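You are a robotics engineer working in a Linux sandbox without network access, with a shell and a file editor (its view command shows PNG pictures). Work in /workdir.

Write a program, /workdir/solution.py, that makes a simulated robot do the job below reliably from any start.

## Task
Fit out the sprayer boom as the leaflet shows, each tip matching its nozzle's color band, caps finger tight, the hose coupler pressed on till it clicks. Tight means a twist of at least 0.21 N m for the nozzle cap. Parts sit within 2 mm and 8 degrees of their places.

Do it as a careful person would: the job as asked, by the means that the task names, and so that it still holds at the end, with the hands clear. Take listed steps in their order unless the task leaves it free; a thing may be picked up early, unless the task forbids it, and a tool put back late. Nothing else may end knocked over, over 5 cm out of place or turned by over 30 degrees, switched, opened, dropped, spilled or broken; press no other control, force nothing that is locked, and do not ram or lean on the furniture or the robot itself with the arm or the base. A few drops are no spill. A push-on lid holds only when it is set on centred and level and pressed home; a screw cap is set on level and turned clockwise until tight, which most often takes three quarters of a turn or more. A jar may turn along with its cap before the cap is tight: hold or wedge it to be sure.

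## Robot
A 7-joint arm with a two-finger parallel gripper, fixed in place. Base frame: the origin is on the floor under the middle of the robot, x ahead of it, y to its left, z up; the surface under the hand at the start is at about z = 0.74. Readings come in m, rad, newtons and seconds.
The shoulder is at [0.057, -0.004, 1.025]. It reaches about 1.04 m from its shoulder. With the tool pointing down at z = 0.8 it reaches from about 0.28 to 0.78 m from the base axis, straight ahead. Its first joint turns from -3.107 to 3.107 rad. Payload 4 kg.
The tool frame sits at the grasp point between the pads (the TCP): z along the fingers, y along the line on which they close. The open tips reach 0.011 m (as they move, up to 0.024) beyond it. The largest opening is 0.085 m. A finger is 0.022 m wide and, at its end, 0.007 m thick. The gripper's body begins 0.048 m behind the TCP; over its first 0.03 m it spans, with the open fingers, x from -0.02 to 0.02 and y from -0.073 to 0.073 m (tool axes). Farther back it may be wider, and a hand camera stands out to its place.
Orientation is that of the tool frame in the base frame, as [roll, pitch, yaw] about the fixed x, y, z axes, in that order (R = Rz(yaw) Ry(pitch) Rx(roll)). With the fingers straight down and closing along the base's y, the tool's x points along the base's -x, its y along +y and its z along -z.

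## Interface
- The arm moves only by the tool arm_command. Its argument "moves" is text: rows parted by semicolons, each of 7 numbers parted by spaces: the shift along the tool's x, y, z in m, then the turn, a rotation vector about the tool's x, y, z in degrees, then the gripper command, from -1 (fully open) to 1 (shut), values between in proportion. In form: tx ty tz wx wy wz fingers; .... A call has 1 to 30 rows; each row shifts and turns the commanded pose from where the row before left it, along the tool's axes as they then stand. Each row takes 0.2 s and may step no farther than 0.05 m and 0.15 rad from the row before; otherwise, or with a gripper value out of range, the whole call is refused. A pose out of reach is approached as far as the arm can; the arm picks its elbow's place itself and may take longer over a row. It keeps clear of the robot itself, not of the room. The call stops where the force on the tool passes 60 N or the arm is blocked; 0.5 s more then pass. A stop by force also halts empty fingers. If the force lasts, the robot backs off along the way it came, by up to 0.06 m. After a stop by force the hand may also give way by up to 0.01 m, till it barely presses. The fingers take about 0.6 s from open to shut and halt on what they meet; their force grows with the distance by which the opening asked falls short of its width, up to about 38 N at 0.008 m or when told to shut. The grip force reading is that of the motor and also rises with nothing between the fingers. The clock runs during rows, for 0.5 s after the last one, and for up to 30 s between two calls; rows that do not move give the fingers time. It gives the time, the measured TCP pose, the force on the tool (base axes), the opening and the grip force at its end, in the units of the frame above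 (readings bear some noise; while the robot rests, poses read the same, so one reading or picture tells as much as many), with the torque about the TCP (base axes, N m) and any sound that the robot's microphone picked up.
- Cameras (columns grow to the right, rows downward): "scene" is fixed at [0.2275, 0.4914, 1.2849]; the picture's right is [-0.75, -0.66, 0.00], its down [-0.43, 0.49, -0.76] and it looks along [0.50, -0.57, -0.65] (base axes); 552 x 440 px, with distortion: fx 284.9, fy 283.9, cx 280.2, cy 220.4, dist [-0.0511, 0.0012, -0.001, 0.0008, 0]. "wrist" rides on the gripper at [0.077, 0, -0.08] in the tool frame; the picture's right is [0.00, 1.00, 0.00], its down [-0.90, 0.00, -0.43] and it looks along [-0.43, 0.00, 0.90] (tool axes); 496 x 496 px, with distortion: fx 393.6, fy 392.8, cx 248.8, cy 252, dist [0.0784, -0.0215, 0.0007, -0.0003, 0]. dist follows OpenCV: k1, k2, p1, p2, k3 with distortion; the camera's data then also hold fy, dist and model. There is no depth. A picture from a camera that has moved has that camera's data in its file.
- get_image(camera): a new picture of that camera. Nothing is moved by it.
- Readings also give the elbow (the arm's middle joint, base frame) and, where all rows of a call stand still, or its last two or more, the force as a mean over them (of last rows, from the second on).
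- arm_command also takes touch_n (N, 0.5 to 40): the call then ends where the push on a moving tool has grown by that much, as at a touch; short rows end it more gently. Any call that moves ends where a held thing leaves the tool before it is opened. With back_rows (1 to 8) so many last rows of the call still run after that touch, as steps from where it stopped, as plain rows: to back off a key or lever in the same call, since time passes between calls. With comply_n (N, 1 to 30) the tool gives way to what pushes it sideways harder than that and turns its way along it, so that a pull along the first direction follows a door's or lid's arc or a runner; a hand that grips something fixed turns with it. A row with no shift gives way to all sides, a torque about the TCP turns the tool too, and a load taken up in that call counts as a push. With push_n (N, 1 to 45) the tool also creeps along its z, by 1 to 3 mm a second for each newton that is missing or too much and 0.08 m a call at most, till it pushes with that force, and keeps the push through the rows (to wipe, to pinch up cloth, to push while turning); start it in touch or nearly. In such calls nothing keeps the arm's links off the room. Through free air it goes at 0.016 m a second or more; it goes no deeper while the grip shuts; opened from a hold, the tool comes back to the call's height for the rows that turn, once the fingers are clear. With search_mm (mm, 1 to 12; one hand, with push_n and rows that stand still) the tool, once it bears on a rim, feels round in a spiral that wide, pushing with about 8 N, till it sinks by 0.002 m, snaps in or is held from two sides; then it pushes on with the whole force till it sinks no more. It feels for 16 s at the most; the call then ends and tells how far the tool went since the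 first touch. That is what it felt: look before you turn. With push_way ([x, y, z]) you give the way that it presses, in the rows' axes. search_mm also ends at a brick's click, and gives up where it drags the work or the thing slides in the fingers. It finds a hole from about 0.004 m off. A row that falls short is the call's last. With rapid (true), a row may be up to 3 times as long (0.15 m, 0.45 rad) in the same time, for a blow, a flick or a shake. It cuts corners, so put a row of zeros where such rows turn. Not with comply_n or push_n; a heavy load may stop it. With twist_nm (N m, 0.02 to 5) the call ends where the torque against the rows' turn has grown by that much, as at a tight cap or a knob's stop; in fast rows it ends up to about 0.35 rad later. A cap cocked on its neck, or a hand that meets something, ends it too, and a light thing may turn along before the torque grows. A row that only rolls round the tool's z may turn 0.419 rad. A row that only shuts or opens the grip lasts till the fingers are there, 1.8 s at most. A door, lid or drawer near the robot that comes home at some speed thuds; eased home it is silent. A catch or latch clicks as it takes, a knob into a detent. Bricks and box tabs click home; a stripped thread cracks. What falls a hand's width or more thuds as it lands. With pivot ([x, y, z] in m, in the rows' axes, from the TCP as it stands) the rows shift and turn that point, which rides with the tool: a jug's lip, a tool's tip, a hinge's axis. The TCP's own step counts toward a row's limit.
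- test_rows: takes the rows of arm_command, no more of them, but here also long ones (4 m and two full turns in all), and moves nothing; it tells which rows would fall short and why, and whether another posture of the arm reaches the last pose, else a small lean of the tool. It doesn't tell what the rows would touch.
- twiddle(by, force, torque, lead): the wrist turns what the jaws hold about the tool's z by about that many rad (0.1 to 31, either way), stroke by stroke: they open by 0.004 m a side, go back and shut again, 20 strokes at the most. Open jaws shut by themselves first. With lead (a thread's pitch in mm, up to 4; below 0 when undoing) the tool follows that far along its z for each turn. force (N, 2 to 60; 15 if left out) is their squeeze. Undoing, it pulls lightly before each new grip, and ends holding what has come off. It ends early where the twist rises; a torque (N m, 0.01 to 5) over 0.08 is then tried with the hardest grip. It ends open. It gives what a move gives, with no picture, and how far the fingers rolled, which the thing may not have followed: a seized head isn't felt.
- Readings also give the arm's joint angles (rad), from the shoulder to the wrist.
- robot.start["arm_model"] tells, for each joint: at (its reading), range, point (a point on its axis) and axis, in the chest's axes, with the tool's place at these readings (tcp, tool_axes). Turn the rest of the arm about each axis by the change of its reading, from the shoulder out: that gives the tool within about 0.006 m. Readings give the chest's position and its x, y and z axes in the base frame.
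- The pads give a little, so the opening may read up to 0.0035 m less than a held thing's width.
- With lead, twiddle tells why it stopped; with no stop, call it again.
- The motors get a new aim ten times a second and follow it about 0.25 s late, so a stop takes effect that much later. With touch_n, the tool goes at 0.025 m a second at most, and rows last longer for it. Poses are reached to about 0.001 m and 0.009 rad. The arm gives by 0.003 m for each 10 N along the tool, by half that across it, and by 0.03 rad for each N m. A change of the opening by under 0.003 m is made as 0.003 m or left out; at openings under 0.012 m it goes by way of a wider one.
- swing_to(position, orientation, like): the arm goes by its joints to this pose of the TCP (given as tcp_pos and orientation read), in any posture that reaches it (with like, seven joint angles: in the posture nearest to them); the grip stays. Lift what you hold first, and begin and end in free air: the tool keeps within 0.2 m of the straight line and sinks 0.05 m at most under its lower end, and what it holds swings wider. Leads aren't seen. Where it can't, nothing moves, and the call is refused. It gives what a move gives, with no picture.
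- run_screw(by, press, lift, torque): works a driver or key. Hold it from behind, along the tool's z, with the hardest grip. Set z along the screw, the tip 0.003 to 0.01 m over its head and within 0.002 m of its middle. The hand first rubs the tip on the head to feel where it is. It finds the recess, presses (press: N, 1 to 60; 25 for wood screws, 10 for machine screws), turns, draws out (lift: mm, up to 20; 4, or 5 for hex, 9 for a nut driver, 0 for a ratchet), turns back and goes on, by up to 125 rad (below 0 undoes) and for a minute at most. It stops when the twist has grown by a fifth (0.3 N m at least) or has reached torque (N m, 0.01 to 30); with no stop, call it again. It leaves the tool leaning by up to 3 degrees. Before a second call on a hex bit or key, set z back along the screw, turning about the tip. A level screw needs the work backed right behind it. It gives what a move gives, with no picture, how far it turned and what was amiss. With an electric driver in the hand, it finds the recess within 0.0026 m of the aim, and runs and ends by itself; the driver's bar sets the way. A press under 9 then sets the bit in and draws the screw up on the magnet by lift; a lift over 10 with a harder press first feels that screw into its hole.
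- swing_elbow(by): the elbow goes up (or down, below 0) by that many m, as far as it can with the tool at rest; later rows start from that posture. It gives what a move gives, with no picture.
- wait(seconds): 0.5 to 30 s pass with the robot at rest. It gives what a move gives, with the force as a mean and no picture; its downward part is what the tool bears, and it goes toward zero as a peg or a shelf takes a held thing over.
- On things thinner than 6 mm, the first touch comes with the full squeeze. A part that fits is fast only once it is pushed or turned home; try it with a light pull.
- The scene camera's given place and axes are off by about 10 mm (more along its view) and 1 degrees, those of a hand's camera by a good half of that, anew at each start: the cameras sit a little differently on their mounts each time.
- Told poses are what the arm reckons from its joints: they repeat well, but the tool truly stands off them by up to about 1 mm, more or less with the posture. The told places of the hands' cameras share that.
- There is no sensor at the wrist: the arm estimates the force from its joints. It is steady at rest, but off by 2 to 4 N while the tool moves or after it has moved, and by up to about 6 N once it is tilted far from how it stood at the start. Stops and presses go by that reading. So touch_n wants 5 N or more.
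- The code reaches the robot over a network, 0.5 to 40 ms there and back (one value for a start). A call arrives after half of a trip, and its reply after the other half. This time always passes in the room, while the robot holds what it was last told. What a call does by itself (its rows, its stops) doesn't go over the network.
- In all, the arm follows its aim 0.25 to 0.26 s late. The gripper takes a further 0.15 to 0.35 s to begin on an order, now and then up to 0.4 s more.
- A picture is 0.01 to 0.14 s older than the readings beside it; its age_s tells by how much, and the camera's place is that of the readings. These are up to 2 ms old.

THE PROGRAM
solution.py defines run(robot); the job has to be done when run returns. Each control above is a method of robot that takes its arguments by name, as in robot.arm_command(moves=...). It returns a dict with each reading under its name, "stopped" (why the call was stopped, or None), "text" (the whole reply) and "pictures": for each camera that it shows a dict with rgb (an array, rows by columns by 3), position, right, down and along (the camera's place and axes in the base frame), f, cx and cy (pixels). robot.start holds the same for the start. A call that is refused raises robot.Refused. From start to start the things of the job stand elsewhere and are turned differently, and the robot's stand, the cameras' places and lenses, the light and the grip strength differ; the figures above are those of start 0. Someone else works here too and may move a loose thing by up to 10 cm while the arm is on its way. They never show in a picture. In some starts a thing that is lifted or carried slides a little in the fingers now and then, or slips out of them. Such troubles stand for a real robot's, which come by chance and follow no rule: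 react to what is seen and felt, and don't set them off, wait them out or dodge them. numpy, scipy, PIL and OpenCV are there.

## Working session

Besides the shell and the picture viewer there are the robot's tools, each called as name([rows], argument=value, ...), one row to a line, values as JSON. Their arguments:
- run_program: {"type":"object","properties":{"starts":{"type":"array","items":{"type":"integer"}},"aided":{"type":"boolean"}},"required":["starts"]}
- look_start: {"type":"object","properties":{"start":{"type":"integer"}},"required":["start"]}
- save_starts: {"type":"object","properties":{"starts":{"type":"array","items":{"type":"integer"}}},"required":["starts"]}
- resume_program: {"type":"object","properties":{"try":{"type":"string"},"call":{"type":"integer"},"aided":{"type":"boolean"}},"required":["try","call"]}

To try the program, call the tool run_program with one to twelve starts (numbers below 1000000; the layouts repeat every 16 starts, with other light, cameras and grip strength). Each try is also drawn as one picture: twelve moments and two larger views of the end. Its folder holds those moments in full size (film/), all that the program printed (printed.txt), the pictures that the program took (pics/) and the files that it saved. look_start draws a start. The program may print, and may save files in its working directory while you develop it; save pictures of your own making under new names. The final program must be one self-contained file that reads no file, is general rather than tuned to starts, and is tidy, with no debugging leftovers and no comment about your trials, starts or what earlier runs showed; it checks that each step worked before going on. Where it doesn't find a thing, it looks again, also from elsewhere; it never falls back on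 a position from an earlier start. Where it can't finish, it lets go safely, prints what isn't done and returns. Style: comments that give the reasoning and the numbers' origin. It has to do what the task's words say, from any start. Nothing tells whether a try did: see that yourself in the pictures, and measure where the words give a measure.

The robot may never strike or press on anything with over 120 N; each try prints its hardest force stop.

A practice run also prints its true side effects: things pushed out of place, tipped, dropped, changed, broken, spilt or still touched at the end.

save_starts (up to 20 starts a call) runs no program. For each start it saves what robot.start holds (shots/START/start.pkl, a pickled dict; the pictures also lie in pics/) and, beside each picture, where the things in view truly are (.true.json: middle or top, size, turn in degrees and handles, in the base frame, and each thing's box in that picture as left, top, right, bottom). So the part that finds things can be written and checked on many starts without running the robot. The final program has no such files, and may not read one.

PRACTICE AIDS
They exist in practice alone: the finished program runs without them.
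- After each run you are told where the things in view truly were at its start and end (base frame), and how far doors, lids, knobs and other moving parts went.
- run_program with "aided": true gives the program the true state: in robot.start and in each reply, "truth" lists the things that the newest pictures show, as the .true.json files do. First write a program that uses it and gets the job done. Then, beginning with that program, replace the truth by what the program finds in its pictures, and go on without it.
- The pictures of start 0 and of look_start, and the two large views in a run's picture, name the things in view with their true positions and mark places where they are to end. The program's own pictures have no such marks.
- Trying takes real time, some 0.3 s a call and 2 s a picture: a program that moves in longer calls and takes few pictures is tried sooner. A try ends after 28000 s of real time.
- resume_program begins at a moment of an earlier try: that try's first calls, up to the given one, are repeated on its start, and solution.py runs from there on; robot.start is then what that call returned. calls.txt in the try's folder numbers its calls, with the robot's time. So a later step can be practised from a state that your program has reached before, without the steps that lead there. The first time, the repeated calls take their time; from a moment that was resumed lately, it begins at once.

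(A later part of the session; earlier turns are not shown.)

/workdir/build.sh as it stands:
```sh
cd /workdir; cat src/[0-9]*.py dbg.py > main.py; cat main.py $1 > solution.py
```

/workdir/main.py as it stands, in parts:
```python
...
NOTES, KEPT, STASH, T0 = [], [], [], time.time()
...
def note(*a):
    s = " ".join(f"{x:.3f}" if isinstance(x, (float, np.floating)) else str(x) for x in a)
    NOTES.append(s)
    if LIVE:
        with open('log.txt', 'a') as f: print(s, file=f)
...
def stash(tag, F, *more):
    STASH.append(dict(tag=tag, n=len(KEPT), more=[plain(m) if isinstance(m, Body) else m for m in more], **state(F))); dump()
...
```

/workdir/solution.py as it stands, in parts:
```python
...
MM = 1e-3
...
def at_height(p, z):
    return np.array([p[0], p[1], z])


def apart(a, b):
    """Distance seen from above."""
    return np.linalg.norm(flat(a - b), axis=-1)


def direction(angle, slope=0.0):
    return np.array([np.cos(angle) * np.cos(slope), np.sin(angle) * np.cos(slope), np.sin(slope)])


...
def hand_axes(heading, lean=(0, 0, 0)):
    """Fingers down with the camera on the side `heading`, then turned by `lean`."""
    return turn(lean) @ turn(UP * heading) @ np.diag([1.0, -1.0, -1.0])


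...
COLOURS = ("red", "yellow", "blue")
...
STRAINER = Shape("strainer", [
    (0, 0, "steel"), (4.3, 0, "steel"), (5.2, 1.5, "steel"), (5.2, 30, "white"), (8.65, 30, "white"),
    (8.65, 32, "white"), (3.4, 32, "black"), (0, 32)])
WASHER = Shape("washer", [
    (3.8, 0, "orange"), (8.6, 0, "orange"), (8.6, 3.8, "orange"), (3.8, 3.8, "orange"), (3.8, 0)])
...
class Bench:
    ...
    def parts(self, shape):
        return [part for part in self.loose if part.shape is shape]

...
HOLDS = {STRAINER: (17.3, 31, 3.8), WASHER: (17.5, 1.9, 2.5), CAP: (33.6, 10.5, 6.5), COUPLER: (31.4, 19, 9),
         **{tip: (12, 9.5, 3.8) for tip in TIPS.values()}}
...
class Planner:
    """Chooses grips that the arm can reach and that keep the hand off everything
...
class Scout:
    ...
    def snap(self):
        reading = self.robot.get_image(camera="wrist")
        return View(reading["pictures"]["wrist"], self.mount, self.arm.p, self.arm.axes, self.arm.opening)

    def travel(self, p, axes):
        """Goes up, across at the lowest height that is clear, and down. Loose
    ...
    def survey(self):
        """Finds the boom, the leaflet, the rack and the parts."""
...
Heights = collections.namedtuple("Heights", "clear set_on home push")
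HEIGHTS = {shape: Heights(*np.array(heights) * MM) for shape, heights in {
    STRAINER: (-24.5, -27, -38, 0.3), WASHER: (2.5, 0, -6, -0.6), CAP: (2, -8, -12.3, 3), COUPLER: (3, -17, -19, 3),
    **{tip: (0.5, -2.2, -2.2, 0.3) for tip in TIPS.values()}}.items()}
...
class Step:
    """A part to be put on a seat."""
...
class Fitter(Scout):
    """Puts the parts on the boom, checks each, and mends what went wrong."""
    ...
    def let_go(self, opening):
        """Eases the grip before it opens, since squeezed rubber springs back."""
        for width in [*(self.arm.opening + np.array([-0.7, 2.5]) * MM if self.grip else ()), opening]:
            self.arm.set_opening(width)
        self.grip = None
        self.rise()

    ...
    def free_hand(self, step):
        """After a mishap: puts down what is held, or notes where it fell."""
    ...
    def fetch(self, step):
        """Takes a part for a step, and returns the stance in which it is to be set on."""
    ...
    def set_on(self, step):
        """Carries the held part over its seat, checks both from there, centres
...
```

```bash
cd /workdir && cat > final.sh <<'E'
cd /workdir; cat src/[0-9]*.py | grep -vE '^\s*(note|keep|stash)\(' > solution.py
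python -m py_compile solution.py && grep -nE '(^|[^_])\b(note|keep|stash)\(' solution.py; wc -l solution.py; awk 'length>120' solution.py | wc -l
E
sh final.sh; python -m pyflakes solution.py 2>&1 | head; cat src/50_bench.py
```

```text
1766 solution.py
8
python3.13: No module named pyflakes


# ------------------------------------------------------------------- bench

# The boom and the rack as measured in pictures; heights are above the table.
NOZZLE_SPACING = 0.19
RIM_HEIGHT, INLET_HEIGHT = 88 * MM, 74.7 * MM
PLATE_HALF, RACK_HALF = (0.24, 0.035), (0.125, 0.024)
PLATE_HEIGHT, RACK_HEIGHT, PEG_HEIGHT = 8 * MM, 18 * MM, 27 * MM
PEGS = np.array([-0.10, -0.06, -0.02])      # along the rack; its three holes mirror them
PIPE = Shape("pipe", [(0, -232, "steel"), (11, -232, "steel"), (11, 232, "steel"), (0, 232)])
BLOCK = Shape("block", [(0, 15, "black"), (18, 15, "black"), (18, 48, "black"), (0, 48)])
# The leaflet's stand: half its width, its height and how far it leans back.
LEAFLET_HALF, LEAFLET_HEIGHT, LEAFLET_LEAN = 0.21, 0.265, 0.135

# Patches of paint by which a shape is sighted: paint, radius and height in mm.
MARKS = {STRAINER: [("white", 8, 31), ("grey", 7, 16)], WASHER: [("orange", 9, 2)], CAP: [("black", 16, 8)],
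         COUPLER: [("green", 15, 16), ("brass", 6, 41)], **{TIPS[colour]: [(colour, 8, 6)] for colour in COLOURS}}
# A lying part rests on its widest and its farthest edge, so its axis climbs by these degrees.
LYING_SLOPE = {STRAINER: 7, CAP: 0, COUPLER: 0, WASHER: 0, **{tip: -15 for tip in TIPS.values()}}
STOCK = {**{tip: 1 for tip in TIPS.values()}, WASHER: 3, CAP: 3, COUPLER: 1, STRAINER: 3}
GREEN_PLATE = 0.3         # the plate scores about 0.5, since the pipe hides the rest of it
GOOD_FIT, SURE_FIT = 0.55, 0.75       # a real part fits with about 0.9, a look-alike seldom with 0.5


def sightings(paint, radius, views, masks, grid):
    """Where the views agree on a round patch of a paint, best first. `grid` is
    a level grid that is tried at several heights."""
    step = apart(grid[0, 0], grid[0, 1])
    spans = apart(table_grid(np.zeros(3), [int(2 * radius / step) * step] * 2, step, 0), np.zeros(3))
    disc, ring = spans < radius, (spans > 1.3 * radius) & (spans < 2 * radius)
    heights, scores = np.array([6, 15, 24, 32, 40]) * MM, []
    for height in heights:
        total, count = np.zeros(grid.shape[:2], np.float32), np.full(grid.shape[:2], 0.5, np.float32)
        for view, mask in zip(views, masks):
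            pixels = view.project(grid + height * UP)
            seen = view.shows(pixels, mask)
            total[seen] += np.minimum(view.sample(pixels[seen], view.likeness(paint)), 1)
            count += seen
        scores.append(cv2.filter2D(total / count, -1, disc / disc.sum() - ring / ring.sum()))
    score, level = np.max(scores, axis=0), np.argmax(scores, axis=0)
    peaks = (score == ndimage.maximum_filter(score, len(disc) // 2 + 2)) & (score > 0.1)
    spots = grid[peaks] + np.outer(heights[level[peaks]], UP)
    return spots[np.argsort(-score[peaks])]


def block(centre, top, half=(0, 0), heading=0.0, radius=0.0):
    """An obstacle: a rectangle widened by a radius, solid from its top down."""
    return [*centre[:2], heading, *half, radius, top]


class Bench:
    """What is known of the things on the table."""

    def __init__(self, middle, heading, shoulder):
        across = direction(heading + np.pi / 2)
        self.middle, self.outward = at_height(middle, TABLE_Z), across * np.sign(across @ (middle - shoulder))
        self.nozzles, self.inlet, self.leaflet, self.rack = {}, None, None, None
        self.hiders = []      # parts of the boom that may stand before a loose part
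        self.loose = []
        self.fitted = []
        self.masks = weakref.WeakKeyDictionary()

    @property
    def table(self):
        return self.middle[2]

    @property
    def heading(self):
        return bearing(self.outward) + np.pi / 2

    def at(self, along, behind=0.0, height=0.0):
        return self.middle + along * direction(self.heading) + behind * self.outward + height * UP

    def grid(self):
        return table_grid(self.at(0, -0.08), (0.54, 0.3), 3 * MM, self.table, self.heading)

    def find_boom(self, views):
        """Finds the three nozzles near their likely places, tells their bands'
        colours, and finds the inlet, which stands midway between two of them."""
        tries = {}
        for place, colour in itertools.product((-1, 0, 1), COLOURS):
            body = Body(NOZZLES[colour], self.at(place * NOZZLE_SPACING, 0, RIM_HEIGHT))
            near = [view for view in views if view.in_frame(view.project(body.p))]
            score = seek(body, near, 12 * MM, 1.5 * MM, heights=np.arange(-6, 7, 3) * MM)
            tries[place, colour] = score * painted(body, near), body
        order = max(itertools.permutations(COLOURS), key=lambda order: sum(tries[key][0] for key in zip((-1, 0, 1), order)))
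        note("boom", np.array([score for score, _ in tries.values()]))
        self.nozzles = {colour: tries[place, colour][1] for place, colour in zip((-1, 0, 1), order)}
        first, middle, last = (nozzle.p for nozzle in self.nozzles.values())
        self.inlet = max((Body(INLET, (middle + end) / 2 + (INLET_HEIGHT - RIM_HEIGHT) * UP) for end in (first, last)),
                         key=lambda body: painted(body, views))
        return self.settle_boom(views)

    def settle_boom(self, views):
        """Fits nozzles, inlet and the hand's camera together."""
        seats = [*self.nozzles.values(), self.inlet]
        quality = fit(seats, views, [3, 3, 3, 0, 0, 0], mount=views[0].mount)
        ends = sorted((nozzle.p for nozzle in self.nozzles.values()), key=lambda p: p @ direction(self.heading))
        self.middle = np.mean(ends, axis=0) - RIM_HEIGHT * UP
        self.outward = unit(np.cross(ends[2] - ends[0], UP))
        self.model_boom()
        off = max(np.linalg.norm(p - self.at(k * NOZZLE_SPACING, 0, RIM_HEIGHT)) for k, p in zip((-1, 0, 1), ends))
        return quality > GOOD_FIT and off < 3 * MM

    def model_boom(self):
        seats = [*self.nozzles.values(), self.inlet]
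        self.hiders = [*seats, Body(PIPE, self.at(0, 0, 30.5 * MM), direction(self.heading)),
                       *(Body(BLOCK, at_height(seat.p, self.table)) for seat in seats),
                       *(Body(BLOCK, self.at(along)) for along in (-0.142, 0.142))]

    def find_leaflet(self, views):
        """Looks for the foot of its page: a line with white above it and none before or beside it."""
        side = np.linspace(-LEAFLET_HALF + 0.01, LEAFLET_HALF - 0.01, 21)
        page = [(u, rise * LEAFLET_LEAN, rise * LEAFLET_HEIGHT) for u in side for rise in (0.03, 0.15)]
        around = ([(u, -gap, 0) for u in side for gap in (0.008, 0.03)]
                  + [(u * (LEAFLET_HALF + 0.015), rise * LEAFLET_LEAN, rise * LEAFLET_HEIGHT)
                     for u in (-1, 1) for rise in (0.03, 0.07, 0.11, 0.15)])
        signs = np.repeat([1, -1], [len(page), len(around)])
        feet = table_grid(self.at(0, 0.14), (0.25, 0.1), 8 * MM, self.table, self.heading)[:, ::2].reshape(-1, 3)
        best = 0.5
        for heading in self.heading + np.pi + np.arange(-30, 31, 2) * DEG:
            points = feet[:, None] + np.array(page + around) @ turn(UP * heading).T
            votes, count = np.zeros(points.shape[:2]), np.full(points.shape[:2], 0.1)
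            for view in views:
                pixels = view.project(points)
                seen = view.shows(pixels)
                votes += seen * np.sign(view.sample(pixels, view.likeness("white")) - 0.4)
                count += seen
            score = (votes / count * signs).mean(axis=1)
            if score.max() > best:
                best, self.leaflet = score.max(), (feet[score.argmax()], heading)
        note("leaflet", best)

    def find_rack(self, views):
        """Places the rack by a washer on its peg and the three dark holes."""
        pegged = [part.p for part in self.loose if part.shape is WASHER and part.p[2] > self.table + RACK_HEIGHT + 4 * MM]
        best = 0.0
        for heading, peg in itertools.product(np.arange(0, 360, 1.5) * DEG, PEGS if pegged else ()):
            way, across = direction(heading), direction(heading + np.pi / 2)
            centre = at_height(pegged[0] - peg * way, self.table + RACK_HEIGHT)
            if all(apart(centre + np.outer(PEGS, way), p).min() < 3 * MM for p in pegged):
                points = centre - np.outer(PEGS, way) + np.outer([0, -11 * MM, 11 * MM], across)[:, None]
                depth, count = np.zeros(3), np.full(3, 0.1)
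                for view in views:
                    dark, seen = view.sample(view.project(points), view.likeness("black")), view.sees(points[0])
                    depth, count = depth + seen * (dark[0] - dark[1:].max(axis=0)), count + seen
                if np.median(depth / count) > best:
                    best, self.rack = np.median(depth / count), (centre, heading)

    def mask(self, view):
        """Where a view shows fingers, boom or leaflet, whose paints are also those of parts."""
        if view not in self.masks:
            ends = view.far_points.reshape(-1, 3)
            blocked = np.any([body.hides(view.eye, ends) for body in self.hiders], axis=0)
            if self.leaflet:
                foot, heading = self.leaflet
                page = [LEAFLET_HALF * direction(heading),
                        LEAFLET_LEAN * direction(heading + np.pi / 2) + LEAFLET_HEIGHT * UP]
                u, v, w = np.linalg.solve(np.stack([*page, foot - view.eye], axis=1), (ends - view.eye).T)
                blocked |= (abs(u) < w) & (v > 0) & (v < w)
            self.masks[view] = view.finger_mask + blocked.reshape(view.finger_mask.shape)
        return self.masks[view]

    def floor(self, p, below=np.inf):
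        """Height of the top at p: table, plate or rack."""
        blocks = np.array(self.floors())
        return max([self.table, *blocks[(self.beside(p[None], blocks)[0] < 0) & (blocks[:, 6] < below), 6]])

    def supports(self, shape, p):
        """The heights on which a part at about p may rest; the rack is light and may have shifted."""
        floors = {self.floor(p + 7 * MM * direction(k * np.pi / 2)) for k in range(4)}
        return floors | ({self.table + PEG_HEIGHT} if shape is WASHER else set())

    def floors(self):
        plate = [block(self.middle, self.table + PLATE_HEIGHT, PLATE_HALF, self.heading)]
        return plate + ([block(self.rack[0], self.table + RACK_HEIGHT, RACK_HALF, self.rack[1])] if self.rack else [])

    def blocks(self, without=()):
        """All obstacles; the sizes are those measured in pictures."""
        blocks = self.floors() + [block(self.middle, self.table + top * MM, (0.232, half * MM), self.heading)
                                  for half, top in ((11, 36), (9.5, 38.5), (7.5, 41.5))]        # the round pipe
        for side in (-1, 1):
            blocks += [block(self.at(side * 0.142), self.table + 51 * MM, (0.015, 0.021), self.heading),    # clamp
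                       block(self.at(side * 0.224), self.table + 43 * MM, (0.009, 0.013), self.heading),    # end plug
                       block(self.at(side * 0.228), self.table + 12 * MM, (0.004, 0.029), self.heading)]    # bolts
        for seat in [*self.nozzles.values(), self.inlet] if self.inlet else []:
            blocks += [block(seat.p, self.table + 47 * MM, (0.015, 0.0175), self.heading),     # saddle
                       block(seat.p, seat.p[2], radius=seat.shape.radius)]
        if not self.inlet:
            blocks.append(block(self.middle, self.table + RIM_HEIGHT, (0.25, 0.05), self.heading))
        if self.rack:
            blocks += [block(self.rack[0] + peg * direction(self.rack[1]), self.table + 32 * MM, radius=6 * MM) for peg in PEGS
                       if all(apart(self.rack[0] + peg * direction(self.rack[1]), part.p) > 5 * MM for part in without)]
        # Till the leaflet is found it may stand anywhere behind the plate.
        foot, heading = self.leaflet or (self.at(0, PLATE_HALF[1]), self.heading + np.pi)
        half = LEAFLET_HALF + (0.02 if self.leaflet else 0.3)
        for rise in np.arange(8) / 8:
            centre = foot + (rise * LEAFLET_LEAN + 0.095) * direction(heading + np.pi / 2)
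            blocks.append(block(centre, self.table + (rise + 1 / 8) * LEAFLET_HEIGHT, (half, 0.1), heading))
        for part in self.loose + self.fitted:
            if part not in without:
                radius, half, upright = part.shape.radius, part.shape.height / 2, abs(part.axis[2]) > 0.8
                blocks.append(block(part.middle, part.middle[2] + half, radius=radius) if upright else
                              block(part.middle, part.middle[2] + radius, (half, radius), bearing(part.axis)))
        return np.array(blocks)

    @staticmethod
    def beside(points, blocks):
        """How far each point lies outside each block, seen from above."""
        x, y, heading, length, width, radius, _ = blocks.T
        dx, dy = points[:, :1] - x, points[:, 1:2] - y
        along = abs(dx * np.cos(heading) + dy * np.sin(heading)) - length
        across = abs(dy * np.cos(heading) - dx * np.sin(heading)) - width
        return np.where((along > 0) & (across > 0), np.hypot(along, across), np.maximum(along, across)) - radius

    def clearance(self, points, blocks):
        """The least gap between points and blocks, counted up to 30 mm."""
        least = 30 * MM
        for first in range(0, len(points), 200):
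            some = points[first:first + 200]
            centre = some.mean(axis=0)
            near = blocks[(self.beside(centre[None], blocks)[0] < apart(some, centre).max() + least)
                          & (blocks[:, 6] > some[:, 2].min() - least)]
            least = np.maximum(self.beside(some, near), some[:, 2:] - near[:, 6]).min(initial=least)
        return least

    def near(self, p, without=()):
        """The bodies that may hide something at p."""
        return [body for body in self.hiders + self.loose + self.fitted if body not in without
                and (abs((p - body.p) @ self.outward) if body.shape is PIPE else apart(body.p, p)) < 0.08]

    def identify(self, shape, height, spot, views, axes):
        """The best of several attitudes for a part whose point at `height` was
        sighted at `spot`, with the quality of its fit."""
        others = self.near(spot)
        views = [view for view in views if view.sees(spot[None])[0]
                 and not any(body.hides(view.eye, spot[None])[0] for body in others)]
        views = sorted(views, key=lambda view: np.linalg.norm(view.eye - spot))[:4]
        if len(views) < 2:
            return 0.0, None
        tries = []
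        for axis, floor in itertools.product(axes, self.supports(shape, spot)):
            body = Body(shape, spot - height * axis, axis)
            body.p[2] += floor - body.bottom
            tries.append((seek(body, views[:3], 7.5 * MM, 1.5 * MM), body))
        tries.sort(key=lambda entry: -entry[0])
        best = (0.0, None)
        for score, body in tries[:3]:
            if score > max(0.3, 0.85 * tries[0][0]):
                spread = [3, 3, 2] + [8 * body.lying] * 3
                quality = fit([body], views, spread, others=others, reaches=(3, 2, 1.5)) * painted(body, views, others)
                best = max(best, (quality, body), key=lambda entry: entry[0])
        quality, body = best
        if body and shape is CAP and len(axes) > 1:
            # The open end shows more faintly than the top, by about 0.1.
            ways = [Body(HOLLOW_CAP, body.p, body.axis), Body(HOLLOW_CAP, body.at(CAP.height), -body.axis)]
            way = max(ways, key=lambda way: seek(way, views, 0) - 0.05 * way.axis[2])
            body = Body(CAP, way.p, way.axis)
        return quality, body

    def find(self, shape, count, views, grid, slopes, most_spots=12):
        """Adds parts of a shape on the grid to the loose ones, and returns whether
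        `count` are known then. Their axes may climb by any of `slopes` degrees."""
        axes = [direction(yaw, slope) for slope in np.array(slopes) * DEG if slope >= 0 or shape is not WASHER
                for yaw in np.linspace(0, 2 * np.pi, int(23 * np.cos(slope)) + 1, endpoint=False)]
        masks = [self.mask(view) for view in views]

        def wanted(p):
            return (len(self.parts(shape)) < count
                    and all(apart(part.middle, p) > part.shape.radius + 3 * MM for part in self.loose))

        doubtful = []
        for paint, radius, height in MARKS[shape]:
            spots = filter(wanted, sightings(paint, radius * MM, views, masks, grid))
            for spot in itertools.islice(spots, most_spots):
                quality, body = self.identify(shape, height * MM, spot, views, axes)
                note("find", shape.name, spot, quality, body and body.axis)
                if quality > SURE_FIT:
                    self.loose.append(self.rested(body))
                elif quality > GOOD_FIT:
                    doubtful.append((quality, body))
        for _, body in sorted(doubtful, key=lambda entry: -entry[0]):
            if wanted(body.middle):
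                self.loose.append(self.rested(body))
        if shape is WASHER and not self.rack:
            self.find_rack(views)
        return len(self.parts(shape)) >= count

    def rested(self, body):
        """The body without the small errors of its fit: at the slope and the
        height at which such a part rests, where it is near them."""
        axis = -body.axis if body.shape is WASHER and body.axis[2] < 0 else body.axis      # both faces are alike
        slope = np.pi / 2 - angle_between(UP, axis)
        for usual in np.array([90, -90, LYING_SLOPE[body.shape]]) * DEG:
            slope = usual if abs(slope - usual) < 11 * DEG else slope
        axis = direction(bearing(axis), slope)
        rested = Body(body.shape, body.middle - axis * body.shape.height / 2, axis)
        gap = min((floor - rested.bottom for floor in self.supports(body.shape, body.middle)), key=abs)
        rested.p[2] += gap if abs(gap) < 3 * MM else 0
        return rested

    def parts(self, shape):
        return [part for part in self.loose if part.shape is shape]

    def fitted_on(self, seat):
        return [part for part in self.fitted if apart(part.p, seat.p) < 0.01]
```

run_program(starts=[310,311])

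```text
start 310: the program ran to its end; ended at 1096 s after 500 calls; force stops 0; side effects: none; picture: runs/048_start310/film.png
truly, at the start (base frame, m): nozzle strainer middle [0.555, 0.542, 0.756], turned -102.0 degrees; sealing washer middle [0.522, 0.341, 0.769], turned -82.0 degrees; red spray tip middle [0.501, 0.111, 0.748], turned -137.0 degrees; nozzle strainer middle [0.404, 0.277, 0.756], turned 123.0 degrees; sealing washer middle [0.527, 0.301, 0.769], turned -82.0 degrees; yellow spray tip middle [0.398, 0.073, 0.748], turned 98.0 degrees; nozzle strainer middle [0.448, 0.257, 0.756], turned 102.0 degrees; sealing washer middle [0.533, 0.261, 0.769], turned -82.0 degrees; blue spray tip middle [0.447, 0.079, 0.748], turned 65.0 degrees; nozzle cap middle [0.594, -0.116, 0.748], turned -117.0 degrees; nozzle cap middle [0.416, -0.007, 0.748], turned 25.0 degrees; nozzle cap middle [0.463, 0.175, 0.748], turned -114.0 degrees; hose coupler middle [0.491, -0.086, 0.755], turned 43.0 degrees; nozzle rack middle [0.52, 0.36, 0.756], turned -82.0 degrees
truly, at the end (base frame, m): blue spray tip middle [0.64, 0.01, 0.834], turned 44.0 degrees; nozzle cap middle [0.64, 0.2, 0.824], turned -158.0 degrees; nozzle cap middle [0.64, 0.01, 0.824], turned -30.0 degrees; hose coupler middle [0.64, 0.105, 0.821], turned 151.0 degrees; leaflet middle [0.845, 0.126, 0.873], turned -105.0 degrees; nozzle rack middle [0.52, 0.36, 0.756], turned -82.0 degrees
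The boom is fitted out.

start 311: the program ran to its end; ended at 1120 s after 504 calls; force stops 0; side effects: none; picture: runs/048_start311/film.png
truly, at the start (base frame, m): nozzle strainer middle [0.6, 0.328, 0.756], turned -162.0 degrees; sealing washer middle [0.511, 0.223, 0.769], turned -72.0 degrees; red spray tip middle [0.544, -0.158, 0.748], turned -126.0 degrees; nozzle strainer middle [0.716, 0.445, 0.756], turned -130.0 degrees; sealing washer middle [0.524, 0.185, 0.769], turned -72.0 degrees; yellow spray tip middle [0.51, -0.03, 0.748], turned 10.0 degrees; nozzle strainer middle [0.599, 0.431, 0.756], turned 176.0 degrees; sealing washer middle [0.536, 0.147, 0.769], turned -72.0 degrees; blue spray tip middle [0.506, 0.011, 0.748], turned -99.0 degrees; nozzle cap middle [0.607, 0.093, 0.748], turned 122.0 degrees; nozzle cap middle [0.551, 0.016, 0.748], turned -10.0 degrees; nozzle cap middle [0.594, -0.073, 0.748], turned 75.0 degrees; hose coupler middle [0.49, -0.085, 0.755], turned 98.0 degrees; bump knob middle [0.51, -0.42, 0.751], turned -90.0 degrees; wound spool middle [0.6, -0.5, 0.765], turned -90.0 degrees
truly, at the end (base frame, m): red spray tip middle [0.69, 0.34, 0.834], turned -85.0 degrees; yellow spray tip middle [0.69, 0.15, 0.834], turned -32.0 degrees; blue spray tip middle [0.69, -0.04, 0.834], turned -66.0 degrees; nozzle cap middle [0.69, 0.15, 0.824], turned 68.0 degrees; nozzle cap middle [0.69, 0.34, 0.824], turned -47.0 degrees; nozzle cap middle [0.69, -0.04, 0.824], turned 33.0 degrees; hose coupler middle [0.69, 0.055, 0.821], turned 125.0 degrees; leaflet middle [0.875, 0.23, 0.873], turned -94.0 degrees; nozzle rack middle [0.505, 0.242, 0.756], turned -72.0 degrees
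The boom is fitted out.
```

```bash
cd /workdir && cp solution.py fallback_048.py && cat > exp_w7.py <<'E'

def run(robot):
    F = Fitter(robot); F.survey(); arm, B = F.arm, F.bench; F.planner = P = Planner(arm, B, F.mount)
    rng = np.random.default_rng()
    def last(p):
        T = [t for t in KEPT[-1]["truth"] if apart(np.array(t["centre"]), p) < 0.03]
        return [next((t for t in T if n in t["name"]), None) for n in ("washer", "strainer")]
    def report(tag, a, b, p):
        d = [int((y["yaw"] - x["yaw"] + 180) % 360 - 180) if x and y else None for x, y in zip(a, b)]; w = b[0]
        note("NOZ", tag, d, w and (np.round((w["centre"] - p) / MM).astype(int).tolist(), w["tilt"]), b[1] and b[1]["centre"][2], a[0] and a[0]["tilt"], len(KEPT) - 1)
    settle = arm.settle
    for colour, k in zip(COLOURS, rng.permutation(3)):
        seat = B.nozzles[colour]; v = VARIANTS[k % len(VARIANTS)]
        for shape in (STRAINER, WASHER):
            step = Step(shape, seat)
            for _ in range(2):
                try:
                    arm.settle = settle
                    step.stance = F.fetch(step)
                    if shape is WASHER:
                        step.stance.lift += v.get("up", 0) * MM
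                        off = v.get("off", 0) * MM * direction(rng.uniform(0, 7))
                        arm.settle = lambda p, *more: settle(p + off, *more)
                    F.set_on(step)
                    if shape is WASHER:
                        F.snap(); a = last(seat.p); stash("release", F, seat, step.stance.body, off, v["name"])
                    F.let_go(step.stance.opening)
                    if shape is WASHER: F.snap(); report(v["name"], a, last(seat.p), seat.p)
                    break
                except Trouble as e:
                    note("TROUBLE", e); F.free_hand(step); F.lost.clear()
                    if not B.parts(shape): break
    F.travel(at_height(arm.shoulder + 0.3 * direction(0.9), 1.15), hand_axes(0.9))
VARIANTS = [dict(name="off1", off=1.0), dict(name="off1", off=1.0), dict(name="up8", up=8)]
E
sh build.sh exp_w7.py
```

```text
(no output)
```

run_program(starts=[320,321,322,323,324,325,326,327,328,329,330,331], aided=true)

```text
start 320: the program ran to its end; ended at 294 s after 156 calls; force stops 0; side effects: none; picture: runs/049_start320/film.png
truly, at the start (base frame, m): nozzle strainer middle [0.416, 0.317, 0.756], turned -97.0 degrees; sealing washer middle [0.514, 0.279, 0.769], turned -94.0 degrees; red spray tip middle [0.446, 0.166, 0.748], turned 163.0 degrees; nozzle strainer middle [0.505, 0.018, 0.756], turned -42.0 degrees; sealing washer middle [0.511, 0.24, 0.769], turned -94.0 degrees; yellow spray tip middle [0.466, 0.094, 0.748], turned -65.0 degrees; nozzle strainer middle [0.5, 0.455, 0.756], turned -38.0 degrees; sealing washer middle [0.509, 0.2, 0.769], turned -94.0 degrees; blue spray tip middle [0.518, 0.076, 0.748], turned 118.0 degrees; nozzle cap middle [0.423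, -0.03, 0.748], turned -149.0 degrees; nozzle cap middle [0.336, 0.036, 0.748], turned 30.0 degrees; nozzle cap middle [0.364, -0.036, 0.748], turned -162.0 degrees; hose coupler middle [0.402, 0.051, 0.755], turned -171.0 degrees; nozzle rack middle [0.515, 0.299, 0.756], turned -94.0 degrees
truly, at the end (base frame, m): red spray tip middle [0.446, 0.166, 0.748], turned 163.0 degrees; yellow spray tip middle [0.466, 0.094, 0.748], turned -65.0 degrees; sealing washer middle [0.509, 0.199, 0.769], turned -95.0 degrees; nozzle cap middle [0.423, -0.03, 0.748], turned -149.0 degrees; nozzle cap middle [0.336, 0.036, 0.748], turned 30.0 degrees; nozzle cap middle [0.364, -0.036, 0.748], turned -162.0 degrees; hose coupler middle [0.402, 0.051, 0.755], turned -171.0 degrees

start 321: the program ran to its end; ended at 382 s after 164 calls; force stops 0; side effects: none; picture: runs/049_start321/film.png
truly, at the start (base frame, m): nozzle cap middle [0.4, -0.48, 0.748], turned 161.0 degrees; nozzle cap middle [0.01, -0.566, 0.748], turned -151.0 degrees; nozzle cap middle [0.148, -0.5, 0.748], turned -55.0 degrees; hose coupler middle [0.239, -0.611, 0.755], turned 27.0 degrees
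truly, at the end (base frame, m): nozzle cap middle [0.4, -0.48, 0.748], turned 161.0 degrees; nozzle cap middle [0.148, -0.5, 0.748], turned -55.0 degrees; hose coupler middle [0.239, -0.611, 0.755], turned 27.0 degrees

start 322: the program ran to its end; ended at 322 s after 169 calls; force stops 0; side effects: none; picture: runs/049_start322/film.png
truly, at the start (base frame, m): nozzle strainer middle [0.478, 0.26, 0.756], turned -36.0 degrees; sealing washer middle [0.611, 0.322, 0.769], turned -107.0 degrees; sealing washer middle [0.599, 0.284, 0.769], turned -107.0 degrees; nozzle strainer middle [0.493, 0.329, 0.756], turned -11.0 degrees; sealing washer middle [0.587, 0.246, 0.769], turned -107.0 degrees; blue spray tip middle [0.553, -0.133, 0.748], turned -134.0 degrees; nozzle cap middle [0.488, -0.181, 0.748], turned -136.0 degrees; nozzle cap middle [0.484, 0.114, 0.748], turned 13.0 degrees; nozzle cap middle [0.693, -0.207, 0.748], turned 24.0 degrees; hose coupler middle [0.641, 0.108, 0.755], turned 66.0 degrees
truly, at the end (base frame, m): blue spray tip middle [0.553, -0.133, 0.748], turned -134.0 degrees; nozzle cap middle [0.488, -0.181, 0.748], turned -136.0 degrees; nozzle cap middle [0.484, 0.114, 0.748], turned 13.0 degrees; nozzle cap middle [0.693, -0.207, 0.748], turned 24.0 degrees; hose coupler middle [0.641, 0.108, 0.755], turned 66.0 degrees

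start 323: the program ran to its end; ended at 329 s after 156 calls; force stops 0; side effects: none; picture: runs/049_start323/film.png
truly, at the start (base frame, m): sealing washer middle [0.646, 0.339, 0.769], turned -96.0 degrees; red spray tip middle [0.634, 0.133, 0.748], turned -163.0 degrees; nozzle strainer middle [0.626, 0.2, 0.756], turned 107.0 degrees; sealing washer middle [0.642, 0.299, 0.769], turned -96.0 degrees; yellow spray tip middle [0.517, 0.254, 0.748], turned 151.0 degrees; nozzle strainer middle [0.543, 0.419, 0.756], turned 114.0 degrees; sealing washer middle [0.638, 0.259, 0.769], turned -96.0 degrees; blue spray tip middle [0.537, 0.012, 0.748], turned -98.0 degrees; nozzle cap middle [0.581, 0.066, 0.748], turned 178.0 degrees; nozzle cap middle [0.554, -0.097, 0.748], turned -163.0 degrees; nozzle cap middle [0.579, 0.13, 0.748], turned -128.0 degrees; hose coupler middle [0.65, -0.162, 0.755], turned 173.0 degrees; nozzle rack middle [0.648, 0.358, 0.756], turned -96.0 degrees
truly, at the end (base frame, m): blue spray tip middle [0.537, 0.012, 0.748], turned -98.0 degrees; nozzle cap middle [0.581, 0.066, 0.748], turned 178.0 degrees; nozzle cap middle [0.554, -0.097, 0.748], turned -163.0 degrees; nozzle cap middle [0.579, 0.13, 0.748], turned -128.0 degrees; hose coupler middle [0.65, -0.162, 0.755], turned 173.0 degrees

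start 324: the program ran to its end; ended at 435 s after 224 calls; force stops 0; side effects: none; picture: runs/049_start324/film.png
truly, at the start (base frame, m): nozzle strainer middle [0.554, 0.267, 0.756], turned -104.0 degrees; sealing washer middle [0.642, 0.169, 0.769], turned -82.0 degrees; red spray tip middle [0.558, -0.131, 0.748], turned 177.0 degrees; nozzle strainer middle [0.536, 0.229, 0.756], turned 52.0 degrees; sealing washer middle [0.648, 0.129, 0.769], turned -82.0 degrees; yellow spray tip middle [0.552, 0.0, 0.748], turned -42.0 degrees; nozzle strainer middle [0.71, 0.013, 0.764], turned 9.0 degrees; sealing washer middle [0.654, 0.09, 0.769], turned -82.0 degrees; blue spray tip middle [0.501, -0.28, 0.748], turned 148.0 degrees; nozzle cap middle [0.567, -0.255, 0.748], turned 9.0 degrees; nozzle cap middle [0.601, -0.055, 0.748], turned 6.0 degrees; nozzle cap middle [0.661, -0.047, 0.748], turned 116.0 degrees; hose coupler middle [0.581, -0.195, 0.755], turned 155.0 degrees; nozzle rack middle [0.639, 0.188, 0.756], turned -82.0 degrees
truly, at the end (base frame, m): red spray tip middle [0.558, -0.131, 0.748], turned 177.0 degrees; yellow spray tip middle [0.552, 0.0, 0.748], turned -42.0 degrees; sealing washer middle [0.74, -0.139, 0.822], turned -151.0 degrees; blue spray tip middle [0.501, -0.28, 0.748], turned 148.0 degrees; nozzle cap middle [0.567, -0.255, 0.748], turned 9.0 degrees; nozzle cap middle [0.601, -0.055, 0.748], turned 6.0 degrees; nozzle cap middle [0.661, -0.047, 0.748], turned 116.0 degrees; hose coupler middle [0.581, -0.195, 0.755], turned 155.0 degrees

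start 325: the program ran to its end; ended at 303 s after 160 calls; force stops 0; side effects: none; picture: runs/049_start325/film.png
truly, at the start (base frame, m): nozzle strainer middle [0.627, 0.032, 0.756], turned -167.0 degrees; sealing washer middle [0.566, 0.215, 0.769], turned -92.0 degrees; red spray tip middle [0.524, -0.247, 0.748], turned -144.0 degrees; nozzle strainer middle [0.481, 0.289, 0.756], turned 90.0 degrees; sealing washer middle [0.565, 0.175, 0.769], turned -92.0 degrees; yellow spray tip middle [0.625, 0.096, 0.748], turned 45.0 degrees; nozzle strainer middle [0.444, 0.196, 0.756], turned 19.0 degrees; sealing washer middle [0.563, 0.135, 0.769], turned -92.0 degrees; blue spray tip middle [0.455, 0.124, 0.748], turned -82.0 degrees; nozzle cap middle [0.47, -0.093, 0.748], turned -145.0 degrees; nozzle cap middle [0.636, 0.182, 0.748], turned 141.0 degrees; nozzle cap middle [0.602, -0.201, 0.748], turned 79.0 degrees; hose coupler middle [0.552, 0.007, 0.755], turned -136.0 degrees; nozzle rack middle [0.567, 0.235, 0.756], turned -92.0 degrees
truly, at the end (base frame, m): red spray tip middle [0.524, -0.247, 0.748], turned -144.0 degrees; blue spray tip middle [0.455, 0.124, 0.748], turned -82.0 degrees; nozzle cap middle [0.47, -0.093, 0.748], turned -145.0 degrees; nozzle cap middle [0.636, 0.182, 0.748], turned 141.0 degrees; nozzle cap middle [0.602, -0.201, 0.748], turned 79.0 degrees; hose coupler middle [0.552, 0.007, 0.755], turned -136.0 degrees

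start 326: the program ran to its end; ended at 307 s after 160 calls; force stops 0; side effects: none; picture: runs/049_start326/film.png
truly, at the start (base frame, m): nozzle strainer middle [0.555, 0.542, 0.756], turned -102.0 degrees; red spray tip middle [0.501, 0.111, 0.748], turned -137.0 degrees; nozzle strainer middle [0.404, 0.277, 0.756], turned 123.0 degrees; yellow spray tip middle [0.398, 0.073, 0.748], turned 98.0 degrees; nozzle strainer middle [0.448, 0.257, 0.756], turned 102.0 degrees; sealing washer middle [0.533, 0.261, 0.769], turned -82.0 degrees; blue spray tip middle [0.447, 0.079, 0.748], turned 65.0 degrees; nozzle cap middle [0.594, -0.116, 0.748], turned -117.0 degrees; nozzle cap middle [0.416, -0.007, 0.748], turned 25.0 degrees; nozzle cap middle [0.463, 0.175, 0.748], turned -114.0 degrees; hose coupler middle [0.491, -0.086, 0.755], turned 43.0 degrees
truly, at the end (base frame, m): red spray tip middle [0.501, 0.111, 0.748], turned -137.0 degrees; yellow spray tip middle [0.398, 0.073, 0.748], turned 98.0 degrees; blue spray tip middle [0.447, 0.079, 0.748], turned 65.0 degrees; nozzle cap middle [0.594, -0.116, 0.748], turned -117.0 degrees; nozzle cap middle [0.416, -0.007, 0.748], turned 25.0 degrees; nozzle cap middle [0.463, 0.175, 0.748], turned -114.0 degrees; hose coupler middle [0.491, -0.086, 0.755], turned 43.0 degrees

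start 327: the program ran to its end; ended at 334 s after 163 calls; force stops 0; side effects: none; picture: runs/049_start327/film.png
truly, at the start (base frame, m): nozzle strainer middle [0.6, 0.328, 0.756], turned -162.0 degrees; sealing washer middle [0.511, 0.223, 0.769], turned -72.0 degrees; red spray tip middle [0.544, -0.158, 0.748], turned -126.0 degrees; nozzle strainer middle [0.716, 0.445, 0.756], turned -129.0 degrees; sealing washer middle [0.523, 0.185, 0.769], turned -72.0 degrees; yellow spray tip middle [0.51, -0.03, 0.748], turned 10.0 degrees; nozzle strainer middle [0.599, 0.431, 0.756], turned 176.0 degrees; sealing washer middle [0.536, 0.147, 0.769], turned -72.0 degrees; blue spray tip middle [0.506, 0.011, 0.748], turned -99.0 degrees; nozzle cap middle [0.607, 0.093, 0.748], turned 122.0 degrees; nozzle cap middle [0.551, 0.016, 0.748], turned -10.0 degrees; nozzle cap middle [0.594, -0.073, 0.748], turned 75.0 degrees; hose coupler middle [0.49, -0.084, 0.755], turned 98.0 degrees; nozzle rack middle [0.505, 0.242, 0.756], turned -72.0 degrees
truly, at the end (base frame, m): sealing washer middle [0.69, 0.341, 0.824], turned -114.0 degrees; red spray tip middle [0.544, -0.158, 0.748], turned -126.0 degrees; yellow spray tip middle [0.51, -0.03, 0.748], turned 10.0 degrees; blue spray tip middle [0.506, 0.011, 0.748], turned -99.0 degrees; nozzle cap middle [0.607, 0.093, 0.748], turned 122.0 degrees; nozzle cap middle [0.551, 0.016, 0.748], turned -10.0 degrees; nozzle cap middle [0.594, -0.073, 0.748], turned 75.0 degrees; hose coupler middle [0.49, -0.084, 0.755], turned 98.0 degrees

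start 328: the program ran to its end; ended at 334 s after 159 calls; force stops 0; side effects: none; picture: runs/049_start328/film.png
truly, at the start (base frame, m): nozzle strainer middle [0.598, 0.331, 0.756], turned 125.0 degrees; sealing washer middle [0.52, 0.4, 0.769], turned -90.0 degrees; red spray tip middle [0.435, -0.01, 0.748], turned -44.0 degrees; nozzle strainer middle [0.434, 0.406, 0.756], turned -22.0 degrees; sealing washer middle [0.52, 0.36, 0.769], turned -90.0 degrees; yellow spray tip middle [0.461, 0.207, 0.748], turned 108.0 degrees; nozzle strainer middle [0.61, 0.252, 0.764], turned -30.0 degrees; sealing washer middle [0.52, 0.32, 0.769], turned -90.0 degrees; blue spray tip middle [0.578, 0.451, 0.748], turned 173.0 degrees; nozzle cap middle [0.547, -0.002, 0.748], turned -1.0 degrees; nozzle cap middle [0.458, 0.277, 0.748], turned -133.0 degrees; nozzle cap middle [0.502, -0.08, 0.748], turned -128.0 degrees; hose coupler middle [0.544, 0.104, 0.755], turned -131.0 degrees; nozzle rack middle [0.52, 0.42, 0.756], turned -90.0 degrees
truly, at the end (base frame, m): red spray tip middle [0.435, -0.01, 0.748], turned -44.0 degrees; yellow spray tip middle [0.461, 0.207, 0.748], turned 108.0 degrees; nozzle cap middle [0.547, -0.002, 0.748], turned -1.0 degrees; nozzle cap middle [0.458, 0.277, 0.748], turned -133.0 degrees; nozzle cap middle [0.502, -0.08, 0.748], turned -128.0 degrees; hose coupler middle [0.544, 0.104, 0.755], turned -131.0 degrees

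start 329: the program ran to its end; ended at 504 s after 243 calls; force stops 0; side effects: none; picture: runs/049_start329/film.png
truly, at the start (base frame, m): nozzle strainer middle [0.523, 0.491, 0.756], turned 142.0 degrees; sealing washer middle [0.464, 0.361, 0.769], turned -89.0 degrees; red spray tip middle [0.362, 0.079, 0.748], turned -131.0 degrees; nozzle strainer middle [0.488, 0.138, 0.756], turned -76.0 degrees; sealing washer middle [0.465, 0.321, 0.769], turned -89.0 degrees; yellow spray tip middle [0.525, 0.353, 0.748], turned 170.0 degrees; nozzle strainer middle [0.388, 0.452, 0.756], turned 52.0 degrees; sealing washer middle [0.465, 0.281, 0.769], turned -89.0 degrees; blue spray tip middle [0.659, 0.233, 0.748], turned -44.0 degrees; nozzle cap middle [0.448, 0.089, 0.748], turned -67.0 degrees; nozzle cap middle [0.458, 0.002, 0.748], turned -31.0 degrees; nozzle cap middle [0.379, 0.003, 0.748], turned 90.0 degrees; hose coupler middle [0.356, 0.317, 0.755], turned -95.0 degrees
truly, at the end (base frame, m): nozzle strainer middle [0.389, 0.178, 0.756], turned 88.0 degrees; sealing washer middle [0.59, 0.39, 0.824], turned -94.0 degrees; red spray tip middle [0.362, 0.079, 0.748], turned -131.0 degrees; sealing washer middle [0.684, 0.274, 0.742], turned -35.0 degrees; yellow spray tip middle [0.525, 0.353, 0.748], turned 170.0 degrees; blue spray tip middle [0.659, 0.233, 0.748], turned -44.0 degrees; nozzle cap middle [0.448, 0.089, 0.748], turned -67.0 degrees; nozzle cap middle [0.458, 0.002, 0.748], turned -31.0 degrees; nozzle cap middle [0.379, 0.003, 0.748], turned 90.0 degrees; hose coupler middle [0.356, 0.317, 0.755], turned -95.0 degrees

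start 330: the program ran to its end; ended at 326 s after 162 calls; force stops 0; side effects: none; picture: runs/049_start330/film.png
truly, at the start (base frame, m): nozzle strainer middle [0.671, 0.412, 0.756], turned 72.0 degrees; red spray tip middle [0.356, -0.052, 0.748], turned 98.0 degrees; nozzle strainer middle [0.352, 0.254, 0.756], turned -26.0 degrees; yellow spray tip middle [0.487, 0.076, 0.748], turned 158.0 degrees; nozzle strainer middle [0.373, 0.194, 0.756], turned 74.0 degrees; sealing washer middle [0.483, 0.172, 0.769], turned -85.0 degrees; blue spray tip middle [0.534, 0.339, 0.748], turned 167.0 degrees; nozzle cap middle [0.36, 0.06, 0.748], turned -177.0 degrees; nozzle cap middle [0.613, -0.147, 0.748], turned -142.0 degrees; nozzle cap middle [0.436, -0.164, 0.748], turned 144.0 degrees; hose coupler middle [0.488, -0.025, 0.755], turned 36.0 degrees; nozzle rack middle [0.474, 0.271, 0.756], turned -85.0 degrees
truly, at the end (base frame, m): red spray tip middle [0.356, -0.052, 0.748], turned 98.0 degrees; yellow spray tip middle [0.487, 0.076, 0.748], turned 158.0 degrees; blue spray tip middle [0.534, 0.339, 0.748], turned 167.0 degrees; nozzle cap middle [0.36, 0.06, 0.748], turned -177.0 degrees; nozzle cap middle [0.613, -0.147, 0.748], turned -142.0 degrees; nozzle cap middle [0.436, -0.164, 0.748], turned 144.0 degrees; hose coupler middle [0.488, -0.025, 0.755], turned 36.0 degrees

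start 331: the program ran to its end; ended at 345 s after 168 calls; force stops 0; side effects: none; picture: runs/049_start331/film.png
truly, at the start (base frame, m): nozzle strainer middle [0.659, 0.45, 0.756], turned -179.0 degrees; sealing washer middle [0.631, 0.367, 0.769], turned -87.0 degrees; red spray tip middle [0.689, 0.294, 0.748], turned 14.0 degrees; nozzle strainer middle [0.5, 0.398, 0.756], turned -43.0 degrees; sealing washer middle [0.633, 0.327, 0.769], turned -87.0 degrees; yellow spray tip middle [0.554, -0.004, 0.748], turned 151.0 degrees; nozzle strainer middle [0.654, 0.139, 0.756], turned -46.0 degrees; sealing washer middle [0.635, 0.287, 0.769], turned -87.0 degrees; blue spray tip middle [0.535, 0.062, 0.748], turned 131.0 degrees; nozzle cap middle [0.671, -0.053, 0.748], turned -167.0 degrees; nozzle cap middle [0.527, 0.307, 0.748], turned 45.0 degrees; nozzle cap middle [0.511, 0.127, 0.748], turned 122.0 degrees; hose coupler middle [0.637, 0.196, 0.755], turned -95.0 degrees
truly, at the end (base frame, m): nozzle cap middle [0.671, -0.053, 0.748], turned -167.0 degrees; nozzle cap middle [0.527, 0.307, 0.748], turned 45.0 degrees; nozzle cap middle [0.511, 0.127, 0.748], turned 122.0 degrees; hose coupler middle [0.637, 0.196, 0.755], turned -95.0 degrees
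```

```bash
cd /workdir && grep -H "^NOZ" runs/049*/log.txt | sed -E 's/runs.049_start//; s/.log.txt:NOZ//' | sort -k2,2 -s
```

```text
320 off1 [-11, 0] ([0, 0, -4], 0) 0.806 2 32
321 off1 [None, -17] None 0.806 1 26
321 off1 [4, 0] ([0, 1, -4], 0) 0.806 3 32
322 off1 [2, 1] ([0, 0, -2], 0) 0.806 1 26
322 off1 [13, 0] ([1, -1, -2], 0) 0.806 1 32
323 off1 [-1, 0] ([1, -1, -3], 0) 0.806 3 26
323 off1 [-2, 0] ([1, -1, -3], 0) 0.806 2 38
324 off1 [3, 0] ([0, 1, -3], 0) 0.806 1 27
324 off1 [-9, None] ([0, 1, -5], 0) None 1 71
325 off1 [0, 0] ([0, -1, -3], 0) 0.806 1 26
325 off1 [3, 0] ([0, -1, -3], 0) 0.806 1 32
326 off1 [1, 0] ([1, 0, -4], 0) 0.806 1 32
326 off1 [0, 0] ([1, 0, -4], 0) 0.806 1 38
327 off1 [1, 0] ([0, 1, -4], 0) 0.806 2 26
327 off1 [-62, 9] ([0, 0, -5], 180) 0.806 1 38
328 off1 [None, -8] None 0.806 2 26
328 off1 [2, 0] ([0, -1, -4], 0) 0.806 1 38
329 off1 [10, 1] ([0, 0, -3], 0) 0.806 2 26
329 off1 [0, None] ([0, 0, -6], 0) None 1 75
330 off1 [3, 0] ([-1, 0, -3], 0) 0.806 2 26
330 off1 [2, 0] ([-1, 1, -3], 0) 0.806 1 32
331 off1 [-6, 0] ([0, 1, -5], 0) 0.806 2 26
331 off1 [2, 0] ([0, 0, -5], 0) 0.806 2 38
320 up8 [4, 0] ([0, -1, -3], 0) 0.806 2 26
321 up8 [7, 0] ([0, 0, -5], 0) 0.806 1 38
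322 up8 [-39, -5] ([-1, 3, 1], 33) 0.806 1 38
323 up8 [None, -5] None 0.810 1 32
324 up8 [3, 0] ([0, 0, -3], 0) 0.806 2 33
325 up8 [-4, -1] ([0, -1, -3], 0) 0.806 1 38
326 up8 [-3, 1] ([0, 1, -4], 0) 0.806 2 26
327 up8 [5, 0] ([0, 0, -4], 0) 0.806 2 32
328 up8 [2, 0] ([-1, -1, -4], 0) 0.806 2 32
329 up8 [None, 2] None 0.806 1 33
330 up8 [27, 0] ([0, 0, -3], 0) 0.806 1 38
331 up8 [5, 0] ([0, 0, -5], 0) 0.806 2 32
```

```bash
cd /workdir && grep -H "^W " runs/*/log.txt | awk '{print substr($1,6,3),$2,$3}' | sort | uniq -c; tail -n 32 exp_w.py | cut -c1-220; echo ------; tail -n 12 exp_w3.py | cut -c1-220; df -h . | tail -1
```

```text
      2 039 H ASKEW
     18 039 H ok
     16 039 N ok

def run(robot):
    robot.start.setdefault("arm_model",pickle.loads(MODEL))
    arm=Arm(robot);arm.width=.0135
    def see(tag):
        T=[t for t in robot.get_image(camera='wrist')['truth'] if t['name']=='sealing washer']
        t=min(T,key=lambda t:np.linalg.norm(t['centre']-arm.p),default=None);note(tag,arm.opening,arm.p,t and (t['centre'],t['tilt']))
    arm.move(arm.p+RISE*UP);see('held')
    for w in STEPS:
        arm.set_opening(w*MM);see(w)
    arm.move(arm.p+.05*UP,step=.015);see('up')
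------
                arm.width = 29.5 * MM; arm.move(p + 25 * MM * UP, A)
                T = [t for t in robot.get_image(camera="wrist")["truth"] if t["name"] == "sealing washer" and apart(np.array(t["centre"]), spot) < 0.03 and t["tilt"] in (0, 180)]
                note("REL", v, o / MM, f, heard, [(round(apart(np.array(t["centre"]), spot) / MM), t["tilt"]) for t in T] or "GONE")
                if not T: break
                p, A = g.pose(Body(WASHER, at_height(T[0]["centre"], B.table + 0.3 * MM)), h)
                arm.settle(p, A, g.point); arm.set_opening(13.5 * MM)
                if not arm.holds():
                    note("NOHOLD"); arm.set_opening(29.5 * MM); arm.move(p - 0.7 * MM * UP, A); arm.set_opening(13.5 * MM)
                    if not arm.holds(): break
        except Trouble as e: note("TROUBLE", e)
        F.let_go(0.03)
    F.travel(at_height(arm.shoulder + 0.4 * direction(arm.azimuth(arm.p)), 1.1), hand_axes(arm.azimuth(arm.p)))
/dev/vda        252G  5.6G   76G   7% /
```

```bash
cd /workdir && python - <<'E'
s=open('exp_w7.py').read()
s=s.replace('''        for shape in (STRAINER, WASHER):
''','''        HOLDS[WASHER] = (17.5, 1.9, v.get("depth", 2.5))
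        HEIGHTS[WASHER] = Heights(*np.array(v.get("heights", (2.5, 0, -6, -0.6))) * MM)
        for shape in (STRAINER, WASHER):
''')
s=s.replace('report(v["name"], a, last(seat.p), seat.p)','report(v["name"] + f" z{a[0] and a[0][\'centre\'][2]} o{KEPT[-2][\'opening\'] / MM:.1f}", a, last(seat.p), seat.p)')
s=s[:s.index('VARIANTS = ')]+'VARIANTS = [dict(name="d.6", depth=0.6, heights=(0.5, -3, -6, 0)), dict(name="d-.2", depth=-0.2, heights=(1, -3, -6, 0)), dict(name="d.2", depth=0.2, heights=(1, -3, -6, 0))]\n'
s=s.replace('direction(0.9), 1.15), hand_axes(0.9)','direction(0.3), 1.15), hand_axes(0.3)')
open('exp_w7.py','w').write(s)
E
sh build.sh exp_w7.py; python -m py_compile solution.py
```

```text
(no output)
```

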